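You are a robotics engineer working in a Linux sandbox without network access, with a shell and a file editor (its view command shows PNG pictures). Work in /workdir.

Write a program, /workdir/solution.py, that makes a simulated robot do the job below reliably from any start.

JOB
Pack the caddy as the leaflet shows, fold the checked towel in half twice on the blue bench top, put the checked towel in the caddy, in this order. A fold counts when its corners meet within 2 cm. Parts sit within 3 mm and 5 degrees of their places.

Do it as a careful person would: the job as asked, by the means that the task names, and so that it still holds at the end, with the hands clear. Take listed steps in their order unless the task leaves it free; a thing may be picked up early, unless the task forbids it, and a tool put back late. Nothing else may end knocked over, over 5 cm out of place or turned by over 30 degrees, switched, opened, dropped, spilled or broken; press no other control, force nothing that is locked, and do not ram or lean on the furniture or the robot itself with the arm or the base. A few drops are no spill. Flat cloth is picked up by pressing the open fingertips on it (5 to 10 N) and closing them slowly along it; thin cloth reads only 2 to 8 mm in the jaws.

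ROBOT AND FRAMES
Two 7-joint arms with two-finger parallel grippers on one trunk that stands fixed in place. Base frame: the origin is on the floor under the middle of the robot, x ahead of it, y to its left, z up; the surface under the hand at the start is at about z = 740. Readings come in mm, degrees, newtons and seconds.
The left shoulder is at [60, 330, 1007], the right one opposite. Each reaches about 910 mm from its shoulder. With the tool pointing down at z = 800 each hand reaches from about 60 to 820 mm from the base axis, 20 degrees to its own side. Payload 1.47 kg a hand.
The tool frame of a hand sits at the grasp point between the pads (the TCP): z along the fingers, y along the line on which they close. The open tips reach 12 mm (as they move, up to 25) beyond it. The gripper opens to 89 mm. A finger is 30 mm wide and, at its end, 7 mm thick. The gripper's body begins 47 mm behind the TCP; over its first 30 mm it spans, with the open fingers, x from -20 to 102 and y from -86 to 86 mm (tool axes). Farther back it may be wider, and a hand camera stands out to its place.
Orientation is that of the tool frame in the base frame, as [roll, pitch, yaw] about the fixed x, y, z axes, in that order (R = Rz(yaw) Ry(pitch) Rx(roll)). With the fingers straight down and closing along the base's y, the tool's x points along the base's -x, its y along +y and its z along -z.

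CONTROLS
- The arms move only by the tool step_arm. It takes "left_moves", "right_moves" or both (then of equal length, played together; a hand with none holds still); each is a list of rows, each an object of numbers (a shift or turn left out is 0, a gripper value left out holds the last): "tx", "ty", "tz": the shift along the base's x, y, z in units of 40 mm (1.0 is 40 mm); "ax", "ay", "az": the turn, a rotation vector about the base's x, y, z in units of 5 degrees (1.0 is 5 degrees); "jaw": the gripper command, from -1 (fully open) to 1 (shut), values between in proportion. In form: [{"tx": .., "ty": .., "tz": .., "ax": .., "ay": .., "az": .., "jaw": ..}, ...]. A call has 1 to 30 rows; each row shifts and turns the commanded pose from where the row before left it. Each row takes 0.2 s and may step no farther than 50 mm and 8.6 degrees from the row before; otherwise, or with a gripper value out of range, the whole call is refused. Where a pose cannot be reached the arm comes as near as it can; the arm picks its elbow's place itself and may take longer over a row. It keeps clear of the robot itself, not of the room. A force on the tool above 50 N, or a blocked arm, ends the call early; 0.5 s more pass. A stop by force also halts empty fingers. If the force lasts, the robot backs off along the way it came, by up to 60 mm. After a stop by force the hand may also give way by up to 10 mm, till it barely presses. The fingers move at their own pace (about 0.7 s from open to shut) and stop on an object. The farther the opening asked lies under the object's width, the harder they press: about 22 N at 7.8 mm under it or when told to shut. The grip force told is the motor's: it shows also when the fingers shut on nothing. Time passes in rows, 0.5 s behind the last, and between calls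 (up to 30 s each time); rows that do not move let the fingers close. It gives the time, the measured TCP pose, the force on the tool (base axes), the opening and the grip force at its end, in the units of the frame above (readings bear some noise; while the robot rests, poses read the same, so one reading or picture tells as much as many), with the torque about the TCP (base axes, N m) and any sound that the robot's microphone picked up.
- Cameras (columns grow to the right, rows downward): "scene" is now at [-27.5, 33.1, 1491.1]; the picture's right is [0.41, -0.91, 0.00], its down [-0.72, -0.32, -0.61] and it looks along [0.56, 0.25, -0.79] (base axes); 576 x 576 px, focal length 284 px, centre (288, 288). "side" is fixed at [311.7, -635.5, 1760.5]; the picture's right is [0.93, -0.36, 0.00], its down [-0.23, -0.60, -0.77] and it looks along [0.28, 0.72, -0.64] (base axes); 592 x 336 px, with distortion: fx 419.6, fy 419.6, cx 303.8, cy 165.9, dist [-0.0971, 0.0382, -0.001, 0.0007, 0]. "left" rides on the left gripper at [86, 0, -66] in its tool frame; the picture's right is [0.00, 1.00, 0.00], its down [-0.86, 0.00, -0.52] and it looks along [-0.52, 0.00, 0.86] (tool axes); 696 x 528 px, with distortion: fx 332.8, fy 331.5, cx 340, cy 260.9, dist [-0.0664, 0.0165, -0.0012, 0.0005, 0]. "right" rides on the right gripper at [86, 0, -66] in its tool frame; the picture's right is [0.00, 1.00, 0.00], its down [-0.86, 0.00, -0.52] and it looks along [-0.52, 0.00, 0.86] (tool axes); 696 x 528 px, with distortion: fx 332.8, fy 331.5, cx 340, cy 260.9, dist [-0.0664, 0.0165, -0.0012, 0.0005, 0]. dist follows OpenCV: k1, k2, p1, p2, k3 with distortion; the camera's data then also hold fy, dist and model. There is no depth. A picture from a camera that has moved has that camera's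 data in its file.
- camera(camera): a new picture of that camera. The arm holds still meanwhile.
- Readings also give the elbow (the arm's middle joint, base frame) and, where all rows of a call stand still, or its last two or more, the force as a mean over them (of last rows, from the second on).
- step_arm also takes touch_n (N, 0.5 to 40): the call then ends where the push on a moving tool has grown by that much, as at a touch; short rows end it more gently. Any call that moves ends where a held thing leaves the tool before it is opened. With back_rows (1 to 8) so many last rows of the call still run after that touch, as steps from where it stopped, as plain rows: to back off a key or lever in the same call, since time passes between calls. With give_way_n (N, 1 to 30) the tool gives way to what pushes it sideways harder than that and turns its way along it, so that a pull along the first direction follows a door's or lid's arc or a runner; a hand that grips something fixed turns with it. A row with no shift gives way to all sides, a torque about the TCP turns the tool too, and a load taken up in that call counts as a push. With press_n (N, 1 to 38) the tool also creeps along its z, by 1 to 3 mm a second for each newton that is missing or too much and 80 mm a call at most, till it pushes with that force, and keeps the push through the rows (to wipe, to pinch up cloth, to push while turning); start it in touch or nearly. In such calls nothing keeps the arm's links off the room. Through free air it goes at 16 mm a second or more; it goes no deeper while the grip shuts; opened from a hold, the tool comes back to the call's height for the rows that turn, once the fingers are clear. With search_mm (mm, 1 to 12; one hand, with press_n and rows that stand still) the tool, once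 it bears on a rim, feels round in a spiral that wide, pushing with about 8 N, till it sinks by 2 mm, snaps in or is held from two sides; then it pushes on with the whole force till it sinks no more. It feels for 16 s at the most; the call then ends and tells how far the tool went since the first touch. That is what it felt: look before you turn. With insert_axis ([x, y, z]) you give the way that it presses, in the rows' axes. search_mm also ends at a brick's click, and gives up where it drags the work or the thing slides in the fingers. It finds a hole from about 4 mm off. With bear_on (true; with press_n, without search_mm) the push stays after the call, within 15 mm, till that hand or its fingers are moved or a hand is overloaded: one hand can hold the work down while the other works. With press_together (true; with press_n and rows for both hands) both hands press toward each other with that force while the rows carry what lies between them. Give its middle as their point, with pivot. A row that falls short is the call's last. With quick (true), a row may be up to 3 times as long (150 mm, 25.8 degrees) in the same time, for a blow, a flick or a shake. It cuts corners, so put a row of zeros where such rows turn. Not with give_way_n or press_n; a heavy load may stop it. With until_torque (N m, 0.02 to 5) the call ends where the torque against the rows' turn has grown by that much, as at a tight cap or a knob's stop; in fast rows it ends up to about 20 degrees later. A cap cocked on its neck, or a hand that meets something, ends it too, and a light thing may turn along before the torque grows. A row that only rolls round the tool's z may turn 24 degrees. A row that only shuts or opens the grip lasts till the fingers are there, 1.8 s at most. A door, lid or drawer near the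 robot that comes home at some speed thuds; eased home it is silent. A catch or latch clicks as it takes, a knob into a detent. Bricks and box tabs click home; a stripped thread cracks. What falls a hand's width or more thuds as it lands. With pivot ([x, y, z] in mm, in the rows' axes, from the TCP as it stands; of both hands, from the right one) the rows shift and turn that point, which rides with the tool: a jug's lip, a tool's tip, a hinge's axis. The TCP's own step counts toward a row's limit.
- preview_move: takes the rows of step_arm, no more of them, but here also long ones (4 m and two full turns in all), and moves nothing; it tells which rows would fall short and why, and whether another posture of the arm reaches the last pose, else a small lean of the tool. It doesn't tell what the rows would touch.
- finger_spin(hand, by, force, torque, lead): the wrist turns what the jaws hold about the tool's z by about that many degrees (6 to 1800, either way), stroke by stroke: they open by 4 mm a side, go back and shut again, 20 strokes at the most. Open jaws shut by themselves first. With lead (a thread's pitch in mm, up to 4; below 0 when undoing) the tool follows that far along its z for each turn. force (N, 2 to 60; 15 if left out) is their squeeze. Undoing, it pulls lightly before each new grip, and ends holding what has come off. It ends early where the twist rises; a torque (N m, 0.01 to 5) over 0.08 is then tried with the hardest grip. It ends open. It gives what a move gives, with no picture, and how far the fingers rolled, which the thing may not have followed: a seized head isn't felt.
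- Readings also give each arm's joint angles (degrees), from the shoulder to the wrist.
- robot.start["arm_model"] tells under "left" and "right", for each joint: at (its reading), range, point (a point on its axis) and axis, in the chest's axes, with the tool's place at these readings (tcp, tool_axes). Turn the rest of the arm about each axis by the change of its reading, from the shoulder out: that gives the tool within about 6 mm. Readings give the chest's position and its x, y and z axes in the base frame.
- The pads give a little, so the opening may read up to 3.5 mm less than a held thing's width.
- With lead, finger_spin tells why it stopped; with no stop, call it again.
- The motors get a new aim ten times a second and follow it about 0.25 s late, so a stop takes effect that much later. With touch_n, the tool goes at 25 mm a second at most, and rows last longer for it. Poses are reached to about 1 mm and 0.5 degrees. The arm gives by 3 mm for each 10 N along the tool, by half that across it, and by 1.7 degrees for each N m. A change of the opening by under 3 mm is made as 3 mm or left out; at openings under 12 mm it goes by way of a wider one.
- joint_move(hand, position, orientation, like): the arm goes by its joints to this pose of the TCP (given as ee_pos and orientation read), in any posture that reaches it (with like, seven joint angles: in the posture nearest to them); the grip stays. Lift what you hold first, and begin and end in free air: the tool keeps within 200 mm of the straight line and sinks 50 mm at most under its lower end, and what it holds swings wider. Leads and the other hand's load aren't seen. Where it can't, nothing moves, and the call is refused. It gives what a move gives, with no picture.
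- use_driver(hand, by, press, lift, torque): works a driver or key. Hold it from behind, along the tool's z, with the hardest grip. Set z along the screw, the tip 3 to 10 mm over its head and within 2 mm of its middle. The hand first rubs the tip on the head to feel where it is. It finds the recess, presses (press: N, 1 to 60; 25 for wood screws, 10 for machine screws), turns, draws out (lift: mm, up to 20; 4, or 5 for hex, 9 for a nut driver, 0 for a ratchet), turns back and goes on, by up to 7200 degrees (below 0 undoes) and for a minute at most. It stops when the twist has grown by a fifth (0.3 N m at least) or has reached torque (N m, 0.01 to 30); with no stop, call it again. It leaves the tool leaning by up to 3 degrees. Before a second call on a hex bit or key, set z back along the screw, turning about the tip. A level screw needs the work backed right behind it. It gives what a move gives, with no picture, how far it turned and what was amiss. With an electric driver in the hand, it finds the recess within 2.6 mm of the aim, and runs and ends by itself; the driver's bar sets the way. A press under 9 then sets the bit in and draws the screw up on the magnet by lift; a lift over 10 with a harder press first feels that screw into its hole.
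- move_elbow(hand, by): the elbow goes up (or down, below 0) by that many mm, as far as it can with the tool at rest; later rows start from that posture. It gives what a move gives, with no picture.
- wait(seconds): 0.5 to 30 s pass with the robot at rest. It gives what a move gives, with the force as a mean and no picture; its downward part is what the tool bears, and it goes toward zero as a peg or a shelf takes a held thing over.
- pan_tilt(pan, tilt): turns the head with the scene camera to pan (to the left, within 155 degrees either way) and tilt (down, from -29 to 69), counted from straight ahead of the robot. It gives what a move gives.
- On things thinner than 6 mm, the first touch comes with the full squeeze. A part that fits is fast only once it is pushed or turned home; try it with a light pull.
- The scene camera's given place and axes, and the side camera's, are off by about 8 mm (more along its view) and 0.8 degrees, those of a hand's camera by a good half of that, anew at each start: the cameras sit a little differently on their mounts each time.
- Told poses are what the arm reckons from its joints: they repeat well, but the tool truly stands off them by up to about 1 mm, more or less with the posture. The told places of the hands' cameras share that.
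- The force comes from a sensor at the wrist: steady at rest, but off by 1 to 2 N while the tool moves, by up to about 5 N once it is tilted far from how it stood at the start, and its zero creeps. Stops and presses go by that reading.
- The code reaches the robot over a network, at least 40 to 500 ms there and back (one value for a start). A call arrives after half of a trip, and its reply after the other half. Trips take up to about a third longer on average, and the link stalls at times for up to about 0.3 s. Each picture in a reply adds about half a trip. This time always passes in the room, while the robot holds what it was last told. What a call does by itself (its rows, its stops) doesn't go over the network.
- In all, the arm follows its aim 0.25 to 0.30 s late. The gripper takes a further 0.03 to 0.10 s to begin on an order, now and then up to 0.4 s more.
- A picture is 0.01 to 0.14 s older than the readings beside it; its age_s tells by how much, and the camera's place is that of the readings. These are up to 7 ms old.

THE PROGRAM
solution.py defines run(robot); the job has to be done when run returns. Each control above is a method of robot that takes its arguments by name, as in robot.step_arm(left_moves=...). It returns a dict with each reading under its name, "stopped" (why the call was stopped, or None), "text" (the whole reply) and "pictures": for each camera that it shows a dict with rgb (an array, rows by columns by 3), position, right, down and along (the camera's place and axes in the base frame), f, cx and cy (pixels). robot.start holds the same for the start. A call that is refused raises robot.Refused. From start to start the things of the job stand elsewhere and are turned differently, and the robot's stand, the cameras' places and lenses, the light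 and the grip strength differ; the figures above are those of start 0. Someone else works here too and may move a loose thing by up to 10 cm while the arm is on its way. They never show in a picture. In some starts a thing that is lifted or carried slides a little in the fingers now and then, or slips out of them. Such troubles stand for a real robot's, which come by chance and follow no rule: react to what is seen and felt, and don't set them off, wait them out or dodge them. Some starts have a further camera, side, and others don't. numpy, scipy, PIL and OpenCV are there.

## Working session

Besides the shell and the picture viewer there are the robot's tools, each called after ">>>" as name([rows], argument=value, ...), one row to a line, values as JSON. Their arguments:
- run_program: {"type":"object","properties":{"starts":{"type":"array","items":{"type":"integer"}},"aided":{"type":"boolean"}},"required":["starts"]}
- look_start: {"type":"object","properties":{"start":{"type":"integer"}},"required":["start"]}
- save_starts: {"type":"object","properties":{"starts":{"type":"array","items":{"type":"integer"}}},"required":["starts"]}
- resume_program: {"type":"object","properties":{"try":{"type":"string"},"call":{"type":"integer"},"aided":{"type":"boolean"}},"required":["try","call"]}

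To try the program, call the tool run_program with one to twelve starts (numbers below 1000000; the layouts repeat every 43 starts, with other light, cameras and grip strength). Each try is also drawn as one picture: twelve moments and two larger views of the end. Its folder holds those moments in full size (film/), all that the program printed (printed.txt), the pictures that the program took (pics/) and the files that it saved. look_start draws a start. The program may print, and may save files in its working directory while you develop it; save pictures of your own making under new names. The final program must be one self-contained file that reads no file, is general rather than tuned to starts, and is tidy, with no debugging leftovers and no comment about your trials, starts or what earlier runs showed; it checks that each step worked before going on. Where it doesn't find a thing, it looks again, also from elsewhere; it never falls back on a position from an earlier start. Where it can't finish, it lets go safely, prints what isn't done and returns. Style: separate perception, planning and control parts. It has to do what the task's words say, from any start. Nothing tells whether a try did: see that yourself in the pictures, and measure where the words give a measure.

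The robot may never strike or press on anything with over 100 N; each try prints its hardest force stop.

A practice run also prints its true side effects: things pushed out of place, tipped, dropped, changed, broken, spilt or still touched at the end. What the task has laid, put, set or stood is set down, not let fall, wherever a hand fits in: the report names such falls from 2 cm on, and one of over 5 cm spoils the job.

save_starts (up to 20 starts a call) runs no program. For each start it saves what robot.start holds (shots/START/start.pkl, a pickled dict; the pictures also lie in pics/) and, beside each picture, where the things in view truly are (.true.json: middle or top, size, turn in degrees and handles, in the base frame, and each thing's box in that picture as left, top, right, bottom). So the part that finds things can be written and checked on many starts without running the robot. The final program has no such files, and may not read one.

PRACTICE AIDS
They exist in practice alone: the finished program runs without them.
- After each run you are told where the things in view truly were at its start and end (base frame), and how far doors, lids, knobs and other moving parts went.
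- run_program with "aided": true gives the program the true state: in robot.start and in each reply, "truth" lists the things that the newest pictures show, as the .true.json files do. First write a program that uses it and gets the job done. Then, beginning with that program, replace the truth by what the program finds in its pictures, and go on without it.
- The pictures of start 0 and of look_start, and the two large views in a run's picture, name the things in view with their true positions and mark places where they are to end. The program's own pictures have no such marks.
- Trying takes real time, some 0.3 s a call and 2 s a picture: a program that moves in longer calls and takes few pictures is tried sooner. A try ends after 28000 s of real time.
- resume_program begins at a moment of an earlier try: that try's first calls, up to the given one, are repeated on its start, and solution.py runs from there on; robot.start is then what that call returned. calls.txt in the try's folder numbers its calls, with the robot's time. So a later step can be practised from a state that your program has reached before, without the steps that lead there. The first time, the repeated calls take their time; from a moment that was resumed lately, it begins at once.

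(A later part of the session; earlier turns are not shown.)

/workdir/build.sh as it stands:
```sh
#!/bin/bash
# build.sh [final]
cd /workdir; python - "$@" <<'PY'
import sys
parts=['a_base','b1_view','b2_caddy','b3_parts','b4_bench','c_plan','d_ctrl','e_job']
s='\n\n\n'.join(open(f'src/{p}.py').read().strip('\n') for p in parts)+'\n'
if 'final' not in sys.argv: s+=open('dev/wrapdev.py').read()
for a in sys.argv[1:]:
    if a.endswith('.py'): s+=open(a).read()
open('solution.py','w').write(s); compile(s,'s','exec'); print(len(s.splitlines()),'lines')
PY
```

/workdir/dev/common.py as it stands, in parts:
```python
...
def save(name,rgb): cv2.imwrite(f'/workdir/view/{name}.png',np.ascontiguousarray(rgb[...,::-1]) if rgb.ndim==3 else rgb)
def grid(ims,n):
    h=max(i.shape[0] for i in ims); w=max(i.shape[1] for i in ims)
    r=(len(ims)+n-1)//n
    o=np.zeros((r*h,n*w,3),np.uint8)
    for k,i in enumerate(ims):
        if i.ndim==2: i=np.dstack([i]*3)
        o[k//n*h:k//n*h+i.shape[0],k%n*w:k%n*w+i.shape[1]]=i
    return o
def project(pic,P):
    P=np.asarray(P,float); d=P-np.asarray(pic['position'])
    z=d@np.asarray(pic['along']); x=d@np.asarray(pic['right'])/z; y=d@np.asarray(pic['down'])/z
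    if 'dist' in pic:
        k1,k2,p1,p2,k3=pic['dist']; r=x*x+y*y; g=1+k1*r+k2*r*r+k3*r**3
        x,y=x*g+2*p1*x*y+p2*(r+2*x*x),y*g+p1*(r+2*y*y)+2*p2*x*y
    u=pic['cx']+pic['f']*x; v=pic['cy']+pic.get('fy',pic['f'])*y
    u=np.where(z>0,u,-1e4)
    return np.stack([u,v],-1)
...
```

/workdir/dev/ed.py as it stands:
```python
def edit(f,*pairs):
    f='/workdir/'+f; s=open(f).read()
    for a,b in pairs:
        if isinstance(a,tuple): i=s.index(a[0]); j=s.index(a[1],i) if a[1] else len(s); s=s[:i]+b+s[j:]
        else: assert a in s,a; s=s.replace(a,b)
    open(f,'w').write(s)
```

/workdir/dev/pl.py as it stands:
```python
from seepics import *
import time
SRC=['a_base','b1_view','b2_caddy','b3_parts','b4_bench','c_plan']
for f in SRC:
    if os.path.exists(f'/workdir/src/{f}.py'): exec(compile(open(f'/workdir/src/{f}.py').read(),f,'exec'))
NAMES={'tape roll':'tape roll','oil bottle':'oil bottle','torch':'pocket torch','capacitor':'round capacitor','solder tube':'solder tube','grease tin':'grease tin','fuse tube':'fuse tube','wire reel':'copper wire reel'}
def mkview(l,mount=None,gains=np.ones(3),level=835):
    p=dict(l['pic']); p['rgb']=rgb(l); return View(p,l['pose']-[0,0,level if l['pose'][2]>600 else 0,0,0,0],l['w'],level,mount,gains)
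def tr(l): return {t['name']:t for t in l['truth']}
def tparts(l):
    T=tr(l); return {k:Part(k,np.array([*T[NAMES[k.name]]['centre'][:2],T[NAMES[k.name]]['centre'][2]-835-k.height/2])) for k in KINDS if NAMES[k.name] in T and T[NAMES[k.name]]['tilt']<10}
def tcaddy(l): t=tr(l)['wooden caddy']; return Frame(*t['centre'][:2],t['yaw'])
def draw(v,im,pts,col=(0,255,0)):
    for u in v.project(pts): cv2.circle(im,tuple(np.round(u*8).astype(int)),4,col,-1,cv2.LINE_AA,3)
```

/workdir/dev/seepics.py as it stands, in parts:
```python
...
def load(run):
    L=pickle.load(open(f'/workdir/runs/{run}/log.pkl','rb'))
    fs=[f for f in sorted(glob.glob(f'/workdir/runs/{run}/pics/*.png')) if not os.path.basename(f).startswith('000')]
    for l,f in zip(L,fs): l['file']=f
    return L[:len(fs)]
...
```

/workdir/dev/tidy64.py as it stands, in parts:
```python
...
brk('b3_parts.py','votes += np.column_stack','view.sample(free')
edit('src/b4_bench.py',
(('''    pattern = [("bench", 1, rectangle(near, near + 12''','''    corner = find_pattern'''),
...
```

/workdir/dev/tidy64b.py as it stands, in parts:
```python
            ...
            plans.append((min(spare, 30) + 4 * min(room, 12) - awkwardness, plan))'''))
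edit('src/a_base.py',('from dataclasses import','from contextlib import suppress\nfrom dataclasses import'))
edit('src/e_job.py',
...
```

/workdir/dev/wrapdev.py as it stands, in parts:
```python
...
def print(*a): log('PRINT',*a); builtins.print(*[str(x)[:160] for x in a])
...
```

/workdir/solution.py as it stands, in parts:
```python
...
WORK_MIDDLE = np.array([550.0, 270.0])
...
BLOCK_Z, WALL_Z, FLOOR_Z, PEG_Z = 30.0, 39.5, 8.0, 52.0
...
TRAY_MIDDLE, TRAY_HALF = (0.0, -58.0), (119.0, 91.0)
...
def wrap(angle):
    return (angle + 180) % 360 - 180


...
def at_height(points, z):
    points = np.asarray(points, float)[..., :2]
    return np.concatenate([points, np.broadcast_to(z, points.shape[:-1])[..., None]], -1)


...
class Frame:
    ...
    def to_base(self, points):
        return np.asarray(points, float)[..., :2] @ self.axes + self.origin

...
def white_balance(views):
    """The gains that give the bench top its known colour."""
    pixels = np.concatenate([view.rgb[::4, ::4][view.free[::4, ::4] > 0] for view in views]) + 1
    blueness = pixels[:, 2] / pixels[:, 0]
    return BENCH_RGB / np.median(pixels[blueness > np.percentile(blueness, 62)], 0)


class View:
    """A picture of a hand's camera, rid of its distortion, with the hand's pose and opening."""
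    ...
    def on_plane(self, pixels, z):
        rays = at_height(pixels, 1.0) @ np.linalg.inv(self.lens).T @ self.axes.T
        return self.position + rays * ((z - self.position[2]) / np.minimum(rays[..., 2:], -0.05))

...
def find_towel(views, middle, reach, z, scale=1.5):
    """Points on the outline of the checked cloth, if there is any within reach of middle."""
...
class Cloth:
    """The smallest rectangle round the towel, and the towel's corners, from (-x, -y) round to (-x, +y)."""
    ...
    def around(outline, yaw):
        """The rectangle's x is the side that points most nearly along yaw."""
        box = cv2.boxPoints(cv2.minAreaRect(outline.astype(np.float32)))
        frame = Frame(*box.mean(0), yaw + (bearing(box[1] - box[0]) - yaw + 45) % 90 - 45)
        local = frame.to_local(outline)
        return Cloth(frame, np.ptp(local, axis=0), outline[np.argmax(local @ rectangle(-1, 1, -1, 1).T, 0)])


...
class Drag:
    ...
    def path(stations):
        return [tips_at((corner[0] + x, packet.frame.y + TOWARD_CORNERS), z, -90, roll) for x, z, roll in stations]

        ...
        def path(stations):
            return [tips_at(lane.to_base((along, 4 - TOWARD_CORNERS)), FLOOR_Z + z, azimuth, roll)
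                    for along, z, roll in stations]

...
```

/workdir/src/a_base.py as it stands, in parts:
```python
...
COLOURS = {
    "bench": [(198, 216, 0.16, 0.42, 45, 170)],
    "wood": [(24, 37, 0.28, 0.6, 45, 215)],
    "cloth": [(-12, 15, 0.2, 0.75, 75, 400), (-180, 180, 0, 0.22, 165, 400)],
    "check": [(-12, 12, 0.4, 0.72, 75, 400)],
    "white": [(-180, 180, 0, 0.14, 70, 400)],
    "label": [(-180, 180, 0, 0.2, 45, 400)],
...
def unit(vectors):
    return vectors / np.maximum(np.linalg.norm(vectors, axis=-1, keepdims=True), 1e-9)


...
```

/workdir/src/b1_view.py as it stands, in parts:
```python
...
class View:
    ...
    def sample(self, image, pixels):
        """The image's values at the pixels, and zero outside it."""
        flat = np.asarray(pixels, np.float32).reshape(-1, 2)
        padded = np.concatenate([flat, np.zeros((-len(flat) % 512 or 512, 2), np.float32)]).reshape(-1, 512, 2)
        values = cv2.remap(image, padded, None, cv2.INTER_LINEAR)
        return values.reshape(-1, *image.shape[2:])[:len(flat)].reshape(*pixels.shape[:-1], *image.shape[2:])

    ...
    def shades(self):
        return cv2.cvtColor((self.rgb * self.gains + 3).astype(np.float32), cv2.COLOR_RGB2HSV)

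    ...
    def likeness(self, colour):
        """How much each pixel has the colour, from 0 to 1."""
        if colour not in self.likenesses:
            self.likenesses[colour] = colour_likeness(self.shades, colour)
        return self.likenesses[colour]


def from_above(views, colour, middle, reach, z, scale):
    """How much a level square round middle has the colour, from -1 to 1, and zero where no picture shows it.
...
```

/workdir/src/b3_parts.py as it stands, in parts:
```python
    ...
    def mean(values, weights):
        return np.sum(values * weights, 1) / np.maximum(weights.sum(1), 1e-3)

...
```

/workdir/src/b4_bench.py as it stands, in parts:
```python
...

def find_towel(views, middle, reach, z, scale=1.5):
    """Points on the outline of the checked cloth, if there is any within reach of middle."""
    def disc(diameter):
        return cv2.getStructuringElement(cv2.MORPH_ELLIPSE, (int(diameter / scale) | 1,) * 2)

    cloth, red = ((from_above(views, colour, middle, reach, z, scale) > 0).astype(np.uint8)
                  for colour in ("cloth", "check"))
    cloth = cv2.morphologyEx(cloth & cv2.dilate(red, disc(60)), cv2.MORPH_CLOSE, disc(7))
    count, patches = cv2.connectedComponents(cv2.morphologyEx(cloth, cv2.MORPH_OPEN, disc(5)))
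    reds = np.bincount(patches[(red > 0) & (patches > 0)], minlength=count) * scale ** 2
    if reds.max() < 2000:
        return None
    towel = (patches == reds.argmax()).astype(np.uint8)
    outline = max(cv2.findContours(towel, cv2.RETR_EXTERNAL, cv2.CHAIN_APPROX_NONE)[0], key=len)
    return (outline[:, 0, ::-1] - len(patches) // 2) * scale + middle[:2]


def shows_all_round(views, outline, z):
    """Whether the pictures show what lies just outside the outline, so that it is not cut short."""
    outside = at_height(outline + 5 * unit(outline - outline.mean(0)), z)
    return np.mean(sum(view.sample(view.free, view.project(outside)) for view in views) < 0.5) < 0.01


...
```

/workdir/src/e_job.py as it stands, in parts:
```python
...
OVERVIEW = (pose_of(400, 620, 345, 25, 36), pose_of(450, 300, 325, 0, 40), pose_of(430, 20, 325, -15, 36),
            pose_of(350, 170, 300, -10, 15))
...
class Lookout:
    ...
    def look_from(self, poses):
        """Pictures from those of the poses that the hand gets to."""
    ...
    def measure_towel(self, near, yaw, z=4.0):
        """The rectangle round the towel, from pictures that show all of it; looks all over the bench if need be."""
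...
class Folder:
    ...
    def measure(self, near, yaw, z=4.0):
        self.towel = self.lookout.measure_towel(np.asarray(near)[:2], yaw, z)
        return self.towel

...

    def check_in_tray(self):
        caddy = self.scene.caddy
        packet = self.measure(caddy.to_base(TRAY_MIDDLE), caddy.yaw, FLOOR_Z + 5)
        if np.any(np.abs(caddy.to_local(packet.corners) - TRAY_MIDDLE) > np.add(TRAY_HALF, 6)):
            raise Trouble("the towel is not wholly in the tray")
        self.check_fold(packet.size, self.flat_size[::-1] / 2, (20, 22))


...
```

```bash
cd /workdir; cat dev/see_exp.py | head -50; cat dev/seepics.py | head -60; cat dev/t_dim.py | head -50; grep -n "^def axes_of" -A30 solution.py
```

```text
from pl import *
import sys
ims=[]
for r in sorted(sum((glob.glob(f'/workdir/runs/{a}') for a in sys.argv[1:]),[])):
    fs=[f for f in sorted(glob.glob(f'{r}/pics/*left.png')) if not os.path.basename(f).startswith('000')]
    for f in fs[-4:-2]:
        im=cv2.imread(f)[...,::-1][0:528,100:600].copy(); ims.append(cv2.resize(im,(210,222),interpolation=cv2.INTER_AREA))
    l=pickle.load(open(r+'/log.pkl','rb'))[-1]; l['file']=fs[-1]; v=mkview(l,l['mount']); c=tcaddy(l)
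    g=np.stack(np.meshgrid(np.linspace(-135,135,280),np.linspace(45,-165,222)),-1)
    im=v.sample(v.rgb,v.project(at_height(c.to_base(g),13))).clip(0,255).astype(np.uint8); cv2.putText(im,r.split('/')[-1],(3,14),0,.5,(0,255,0)); ims[-2:]=[np.hstack(ims[-2:]+[im])]
save('a',grid(ims,2))
import sys,glob,os
from common import *
def load(run):
    L=pickle.load(open(f'/workdir/runs/{run}/log.pkl','rb'))
    fs=[f for f in sorted(glob.glob(f'/workdir/runs/{run}/pics/*.png')) if not os.path.basename(f).startswith('000')]
    for l,f in zip(L,fs): l['file']=f
    return L[:len(fs)]
def rgb(l): return cv2.imread(l['file'])[...,::-1].copy()
if __name__=='__main__':
    sc=float(sys.argv[3]); ims=[]
    for run in sys.argv[1].split(','):
      for l in load(run):
        if any(l['tag'].startswith(t) for t in sys.argv[2].split(',')):
            im=rgb(l)
            if len(sys.argv)>5: x0,x1,y0,y1=map(int,sys.argv[5].split(',')); im=im[y0:y1,x0:x1]
            im=cv2.resize(im,None,fx=sc,fy=sc,interpolation=cv2.INTER_AREA); cv2.putText(im,l['tag'],(3,12),0,.4,(0,255,0)); ims.append(im)
    save('a',grid(ims,int(sys.argv[4])))
from pl import *
M=pickle.load(open('mounts.pkl','rb')); D=[]; x0=[]
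for run in ['022_start%d'%s for s in (4,9,11,19,25,28,38,41)]:
    L=load(run); c=tcaddy(L[0]); m=M[run]
    vs=[mkview(l,m) for l in [L[0]]+[l for l in L if l['tag']=='calib']]
    c1,dz,m,q=fit_caddy(vs,c,{},(6,4,3,2),m); x0+=[c1.x,c1.y,c1.yaw,*m]; obs=[]
    for v in vs:
        for j,(p,a,im) in enumerate(caddy_edges(v,c1,{})):
            P=at_height(c1.to_base(p),p[:,2]+dz); A=at_height(a[:,:2]@c1.axes,0)
            px,n,f,_=find_edges(v,im,v.free,P,A,5); i=np.where(f)[0]; obs.append((v,j,i,p[i],a[i],px[i],n[i]))
    D.append((c,obs))
def res(x,sp=False):
    g=x[72:]; R=[]; K=[]
    for s,(c,obs) in enumerate(D):
        y=x[9*s:9*s+9]; F=Frame(*y[:3]); R.append([(F.x-c.x),(F.y-c.y)]); K.append([-1,-1])
        for v,j,i,p,a,px,n in obs:
            v.remount(y[3:]); q=p.copy()
            if j==0:
                side=i//24; q+=a*np.where(side<2,np.where(p[:,1]<34,g[0],g[1]),np.where(side==2,g[2],g[3]))[:,None]; q[:,2]+=np.where(p[:,2]==37,g[4],np.where(p[:,2]==30,g[5],0)); K.append(side*100+p[:,2])
            else: q[:,:2]+=g[7:21].reshape(7,2)[i//36]-a[:,:2]*g[6]; q[:,2]+=g[5]; K.append(i*0+999)
            R.append(((v.project(at_height(F.to_base(q),q[:,2]))-px)*n).sum(1))
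    R.append(g[7:]*.3); K.append(g[7:]*0-1)
    return (np.concatenate(R),np.concatenate(K)) if sp else np.concatenate(R)
s=least_squares(res,np.r_[x0,np.zeros(21)],loss='cauchy',f_scale=.5,max_nfev=25); g=s.x[72:]
print('wallx,blockx,y-,y+,wallz,blockz,dr',g[:7].round(2)); print((np.array([k.seat for k in KINDS[1:]])+g[7:].reshape(7,2)).round(2).tolist())
r,K=res(s.x,True)
for k in np.unique(K): print(k,(K==k).sum(),np.percentile(r[K==k],[10,25,50,75,90]).round(1))
154:def axes_of(pose):
155-    return Rotation.from_euler("xyz", [180 + pose[5], -pose[4], pose[3]], degrees=True).as_matrix()
156-
157-
158-def between(start, goal, step, turn):
159-    """Evenly spaced poses after start, up to goal."""
160-    change = goal - start
161-    angle = np.hypot(abs(change[3]) + abs(change[5]), change[4])
162-    count = int(max(1, np.ceil(length(change[:3]) / step), np.ceil(angle / turn)))
163-    return [start + change * k / count for k in range(1, count + 1)]
164-
165-
166-def tip_reach(opening):
167-    """How far the fingertips reach beyond the TCP."""
168-    return np.sqrt(55 ** 2 - (opening / 2 - 9) ** 2) - 30.04
169-
170-
171-@dataclass(frozen=True)
172-class Frame:
173-    """A place and a turn in the plane of the bench."""
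174-    x: float
175-    y: float
176-    yaw: float
177-
178-    @property
179-    def origin(self):
180-        return np.array([self.x, self.y])
181-
182-    @property
183-    def axes(self):
184-        return np.array([heading(self.yaw), heading(self.yaw + 90)])
```

```bash
cd /workdir/dev; cat > t_tray.py <<'EOF'
import sys, glob, os, json, importlib
sys.path.insert(0,'/workdir')
from common import *
import solution as S
from scipy.spatial.transform import Rotation
def view_of(f,gains):
    p=json.load(open(f[:-4]+'.json')); p['rgb']=cv2.imread(f)[...,::-1].copy()
    cam=np.column_stack([p[a] for a in ('right','down','along')])
    intool=np.column_stack([[0,1,0],[-0.857,0,-0.515],[-0.515,0,0.857]])
    R=Rotation.from_matrix(cam@intool.T)
    r,t,a=R.as_euler('xyz',degrees=True)
    pos=np.array(p['position'])-R.as_matrix()@S.CAMERA_IN_HAND-[0,0,835]
    pose=np.array([*pos,a,-t,S.wrap(r-180)])
    return S.View(p,pose,89,835,np.zeros(6),gains)
def cases(pats):
    for r in sorted(sum((glob.glob(f'/workdir/runs/{a}_*') for a in pats),[])):
        fs=[f for f in sorted(glob.glob(f'{r}/pics/*left.png')) if not os.path.basename(f).startswith('000')]
        g=S.white_balance([view_of(f,np.ones(3)) for f in fs[1:3]])
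        yield r,fs,g
if __name__=='__main__':
    ims=[]
    for r,fs,g in cases(sys.argv[1:]):
        v=view_of(fs[-1],g)
        near=v.on_plane(np.array([[340.,180.]]),13)[0,:2]
        o=S.find_towel([v],near,330,13)
        if o is None: print(r,'none'); continue
        c=S.Cloth.around(o,90); 
        p=S.find_towel([view_of(fs[-3],g)],np.array([350.,60]),400,4)
        q=S.Cloth.around(p,0).size if p is not None else [0,0]
        print(r.split('/')[-1],g.round(2),np.sort(c.size)[::-1].round(),np.sort(q)[::-1].round())
        im=v.rgb.clip(0,255).astype(np.uint8).copy()
        cv2.polylines(im,[v.project(S.at_height(o,13)).round().astype(np.int32)],True,(0,255,0),1)
        im=im[50:320,200:500].copy(); cv2.putText(im,r.split('start')[-1],(3,14),0,.5,(0,255,0)); ims.append(im)
    save('a',grid(ims,4))
EOF
./py t_tray.py 069
```

```text
069_start5012 [0.97 1.05 1.13] [182. 141.] [182. 144.]
069_start5040 [0.95 0.98 0.98] [194. 163.] [176. 138.]
069_start5101 [0.92 0.95 0.99] [178. 142.] [179. 139.]
069_start5177 [0.98 1.   1.04] [178. 140.] [180. 141.]
069_start5233 [0.92 0.95 1.  ] [181. 142.] [179. 142.]
069_start5310 [0.81 0.87 0.95] [177. 139.] [179. 138.]
069_start5389 [0.96 1.04 1.09] [182. 140.] [181. 141.]
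069_start5444 [1.   1.03 1.04] [191. 138.] [176. 138.]
069_start5521 [0.84 0.86 0.89] [178. 140.] [177. 141.]
069_start5608 [0.8  0.83 0.83] [177. 139.] [176. 140.]
069_start5676 [1.09 1.11 1.11] [181. 142.] [183. 141.]
069_start5750 [0.89 0.95 1.01] [178. 141.] [178. 141.]
```

View /workdir/view/a.png

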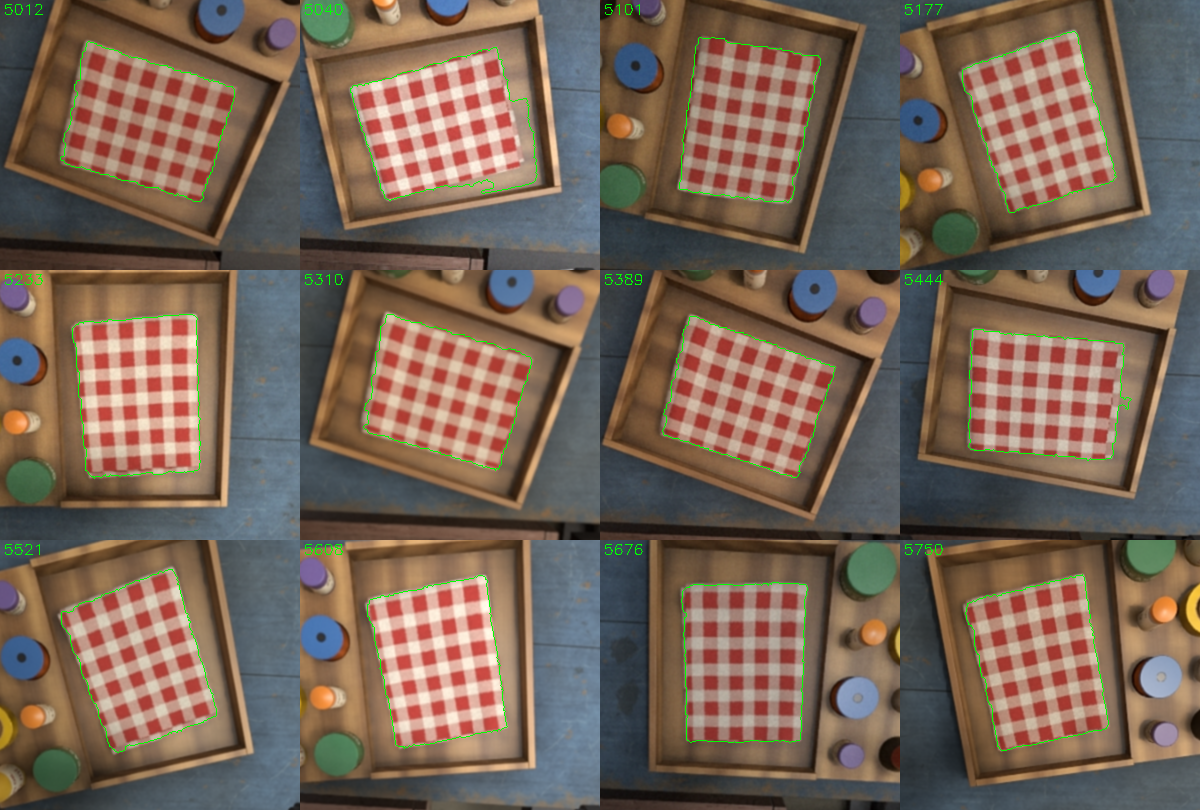

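```bash
cd /workdir/dev; cat > t_tray2.py <<'EOF'
from t_tray import *
S.COLOURS['c1']=[S.COLOURS['cloth'][0]]; S.COLOURS['c2']=[S.COLOURS['cloth'][1]]
ims=[]
for r,fs,g in cases(['069']):
    if not any(k in r for k in ('5040','5444','5608','5310')): continue
    v=view_of(fs[-1],g)
    row=[v.rgb.clip(0,255).astype(np.uint8)]+[(v.likeness(c)*255).astype(np.uint8) for c in ('c1','c2','check')]
    ims+=[i[50:320,200:500] for i in row]
    if '5040' in r:
        for p in [(428,190),(425,225),(405,232),(430,160),(350,240)]: print(p,v.shades[p[1],p[0]].round(2))
save('a',grid(ims,4))
EOF
./py t_tray2.py
```

```text
(428, 190) [ 32.83   0.25 182.73]
(425, 225) [ 32.69   0.24 175.98]
(405, 232) [ 33.07   0.26 186.15]
(430, 160) [ 26.43   0.23 146.38]
(350, 240) [ 28.62   0.27 169.75]
```

View /workdir/view/a.png

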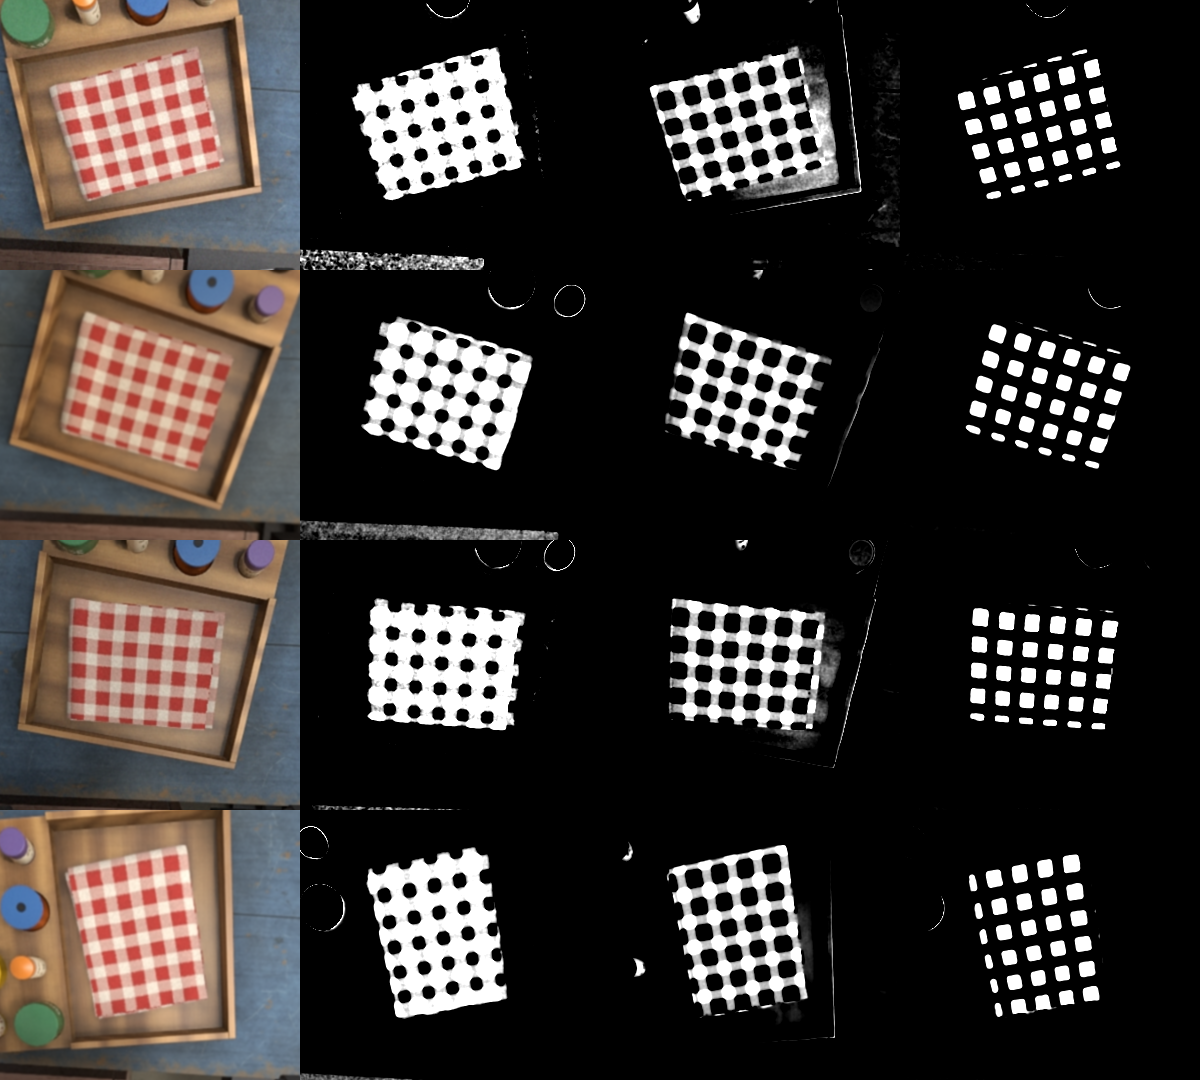

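```bash
cd /workdir/dev; cat > t_tray3.py <<'EOF'
from t_tray import *
full=list(S.COLOURS['cloth'])
def size(v,near,z,ranges):
    S.COLOURS['cloth']=ranges; v.likenesses.pop('cloth',None)
    o=S.find_towel([v],near,330,z)
    return (np.sort(S.Cloth.around(o,0).size)[::-1],o) if o is not None else (np.zeros(2),None)
D=[];B=[]
for r,fs,g in cases(['064','065','066','067','069']):
    if any(k in r for k in ('2011','4066')): continue
    v=view_of(fs[-1],g); near=v.on_plane(np.array([[340.,180.]]),13)[0,:2]
    a,_=size(v,near,13,full); b,_=size(v,near,13,full[:1])
    # bench pictures
    worst=0;ref=None;dd=0
    for f in fs[-9:-1]:
        w=view_of(f,g)
        if w.position[2]<380: continue
        n=w.on_plane(np.array([[340.,180.]]),4)[0,:2]
        s,o=size(w,n,4,full)
        if o is None or not S.shows_all_round([w],o,4): continue
        s2,_=size(w,n,4,full[:1]); S.COLOURS['cloth']=full; w.likenesses.pop('cloth')
        ring=S.at_height(o+10*S.unit(o-o.mean(0)),4); ring=ring[ring[:,0]>ring[:,0].min()+50]
        l=w.sample(cv2.blur(w.likeness('cloth'),(5,5)),w.project(ring)); worst=max(worst,np.percentile(l,97)); dd=max(dd,np.abs(s-s2).max())
        if s[0]<200: ref=s
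    D.append([*(a-ref),*(b-ref)]); B.append([worst,dd])
    if np.abs(D[-1]).max()>6 or worst>.25 or dd>5: print(r.split('/')[-1],np.round(D[-1]),round(worst,2),round(dd,1))
D=np.array(D);print(len(D),D.min(0).round(),D.max(0).round(),np.percentile(B,[50,90,100],axis=0).round(2))
EOF
./py t_tray3.py
```

```text
064_start1001 [-0. 13. -1. -2.] 0.02 3.0
067_start4050 [ 9.  7. -2. -1.] 0.02 2.8
067_start4081 [-1.  7. -3. -2.] 0.03 1.5
069_start5040 [19. 23.  2.  1.] 0.05 3.2
069_start5444 [14. -0. -1. -1.] 0.02 3.4
069_start5608 [ 1. -4.  0. -4.] 0.01 5.0
58 [-5. -4. -5. -4.] [19. 23.  2.  3.] [[0.02 2.69]
 [0.04 3.33]
 [0.14 5.02]]
```

```bash
cd /workdir/dev; cat > fix70.py <<'EOF'
from ed import edit
edit('src/a_base.py',('''    "check": [(-12, 12, 0.4, 0.72, 75, 400)],
''','''    "dyed cloth": [(-12, 15, 0.2, 0.75, 75, 400)],
    "check": [(-12, 12, 0.4, 0.72, 75, 400)],
'''))
edit('src/b4_bench.py',('def find_towel(views, middle, reach, z, scale=1.5):','def find_towel(views, middle, reach, z, colour="cloth", scale=1.5):'),
('''    cloth, red = ((from_above(views, colour, middle, reach, z, scale) > 0).astype(np.uint8)
                  for colour in ("cloth", "check"))''','''    cloth, red = ((from_above(views, name, middle, reach, z, scale) > 0).astype(np.uint8) for name in (colour, "check"))'''))
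EOF
./py fix70.py; cd ..; grep -n "measure_towel\|find_towel(" src/*.py
```

```text
src/b4_bench.py:41:def find_towel(views, middle, reach, z, colour="cloth", scale=1.5):
src/e_job.py:78:        outline = find_towel(views, WORK_MIDDLE, 420, TOWEL_Z)
src/e_job.py:196:    def measure_towel(self, near, yaw, z=4.0):
src/e_job.py:201:            outline = find_towel(views, near, 330, z)
src/e_job.py:203:                outline = find_towel(self.look_from(OVERVIEW), WORK_MIDDLE, 520, z)
src/e_job.py:211:                outline = find_towel(views, near, 330, z)
src/e_job.py:426:        self.towel = self.lookout.measure_towel(np.asarray(near)[:2], yaw, z)
```

```bash
cd /workdir/dev; cat > fix70b.py <<'EOF'
from ed import edit
edit('src/e_job.py',
('    def measure_towel(self, near, yaw, z=4.0):','    def measure_towel(self, near, yaw, z, colour="cloth"):'),
('''            outline = find_towel(views, near, 330, z)
            if outline is None:
                outline = find_towel(self.look_from(OVERVIEW), WORK_MIDDLE, 520, z)''','''            outline = find_towel(views, near, 330, z, colour)
            if outline is None:
                outline = find_towel(self.look_from(OVERVIEW), WORK_MIDDLE, 520, z, colour)'''),
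('''                outline = find_towel(views, near, 330, z)
                if outline is None:
                    continue''','''                outline = find_towel(views, near, 330, z, colour)
                if outline is None:
                    continue'''),
('''    def check_in_tray(self):
        caddy = self.scene.caddy
        packet = self.measure(caddy.to_base(TRAY_MIDDLE), caddy.yaw, FLOOR_Z + 5)
''','''    def check_in_tray(self):
        """Goes by the red and pink checks alone, as shiny wood looks like the white ones."""
        caddy = self.scene.caddy
        packet = self.lookout.measure_towel(caddy.to_base(TRAY_MIDDLE), caddy.yaw, FLOOR_Z + 5, "dyed cloth")
'''))
EOF
./py fix70b.py; cd ..; ./build.sh final; diff solution.py dev/solution_069.py; awk 'length>120' solution.py; python -c "import solution"; grep -n "def to_base" -A3 solution.py; python -m pyflakes solution.py 2>&1 | head
```

```text
2072 lines
74d73
<     "dyed cloth": [(-12, 15, 0.2, 0.75, 75, 400)],
736c735
< def find_towel(views, middle, reach, z, colour="cloth", scale=1.5):
---
> def find_towel(views, middle, reach, z, scale=1.5):
741c740,741
<     cloth, red = ((from_above(views, name, middle, reach, z, scale) > 0).astype(np.uint8) for name in (colour, "check"))
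---
>     cloth, red = ((from_above(views, colour, middle, reach, z, scale) > 0).astype(np.uint8)
>                   for colour in ("cloth", "check"))
1655c1655
<     def measure_towel(self, near, yaw, z, colour="cloth"):
---
>     def measure_towel(self, near, yaw, z=4.0):
1660c1660
<             outline = find_towel(views, near, 330, z, colour)
---
>             outline = find_towel(views, near, 330, z)
1662c1662
<                 outline = find_towel(self.look_from(OVERVIEW), WORK_MIDDLE, 520, z, colour)
---
>                 outline = find_towel(self.look_from(OVERVIEW), WORK_MIDDLE, 520, z)
1670c1670
<                 outline = find_towel(views, near, 330, z, colour)
---
>                 outline = find_towel(views, near, 330, z)
2043d2042
<         """Goes by the red and pink checks alone, as shiny wood looks like the white ones."""
2045c2044
<         packet = self.lookout.measure_towel(caddy.to_base(TRAY_MIDDLE), caddy.yaw, FLOOR_Z + 5, "dyed cloth")
---
>         packet = self.measure(caddy.to_base(TRAY_MIDDLE), caddy.yaw, FLOOR_Z + 5)
187:    def to_base(self, points):
188-        return np.asarray(points, float)[..., :2] @ self.axes + self.origin
189-
190-    def to_local(self, points):
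python3.13: No module named pyflakes
```

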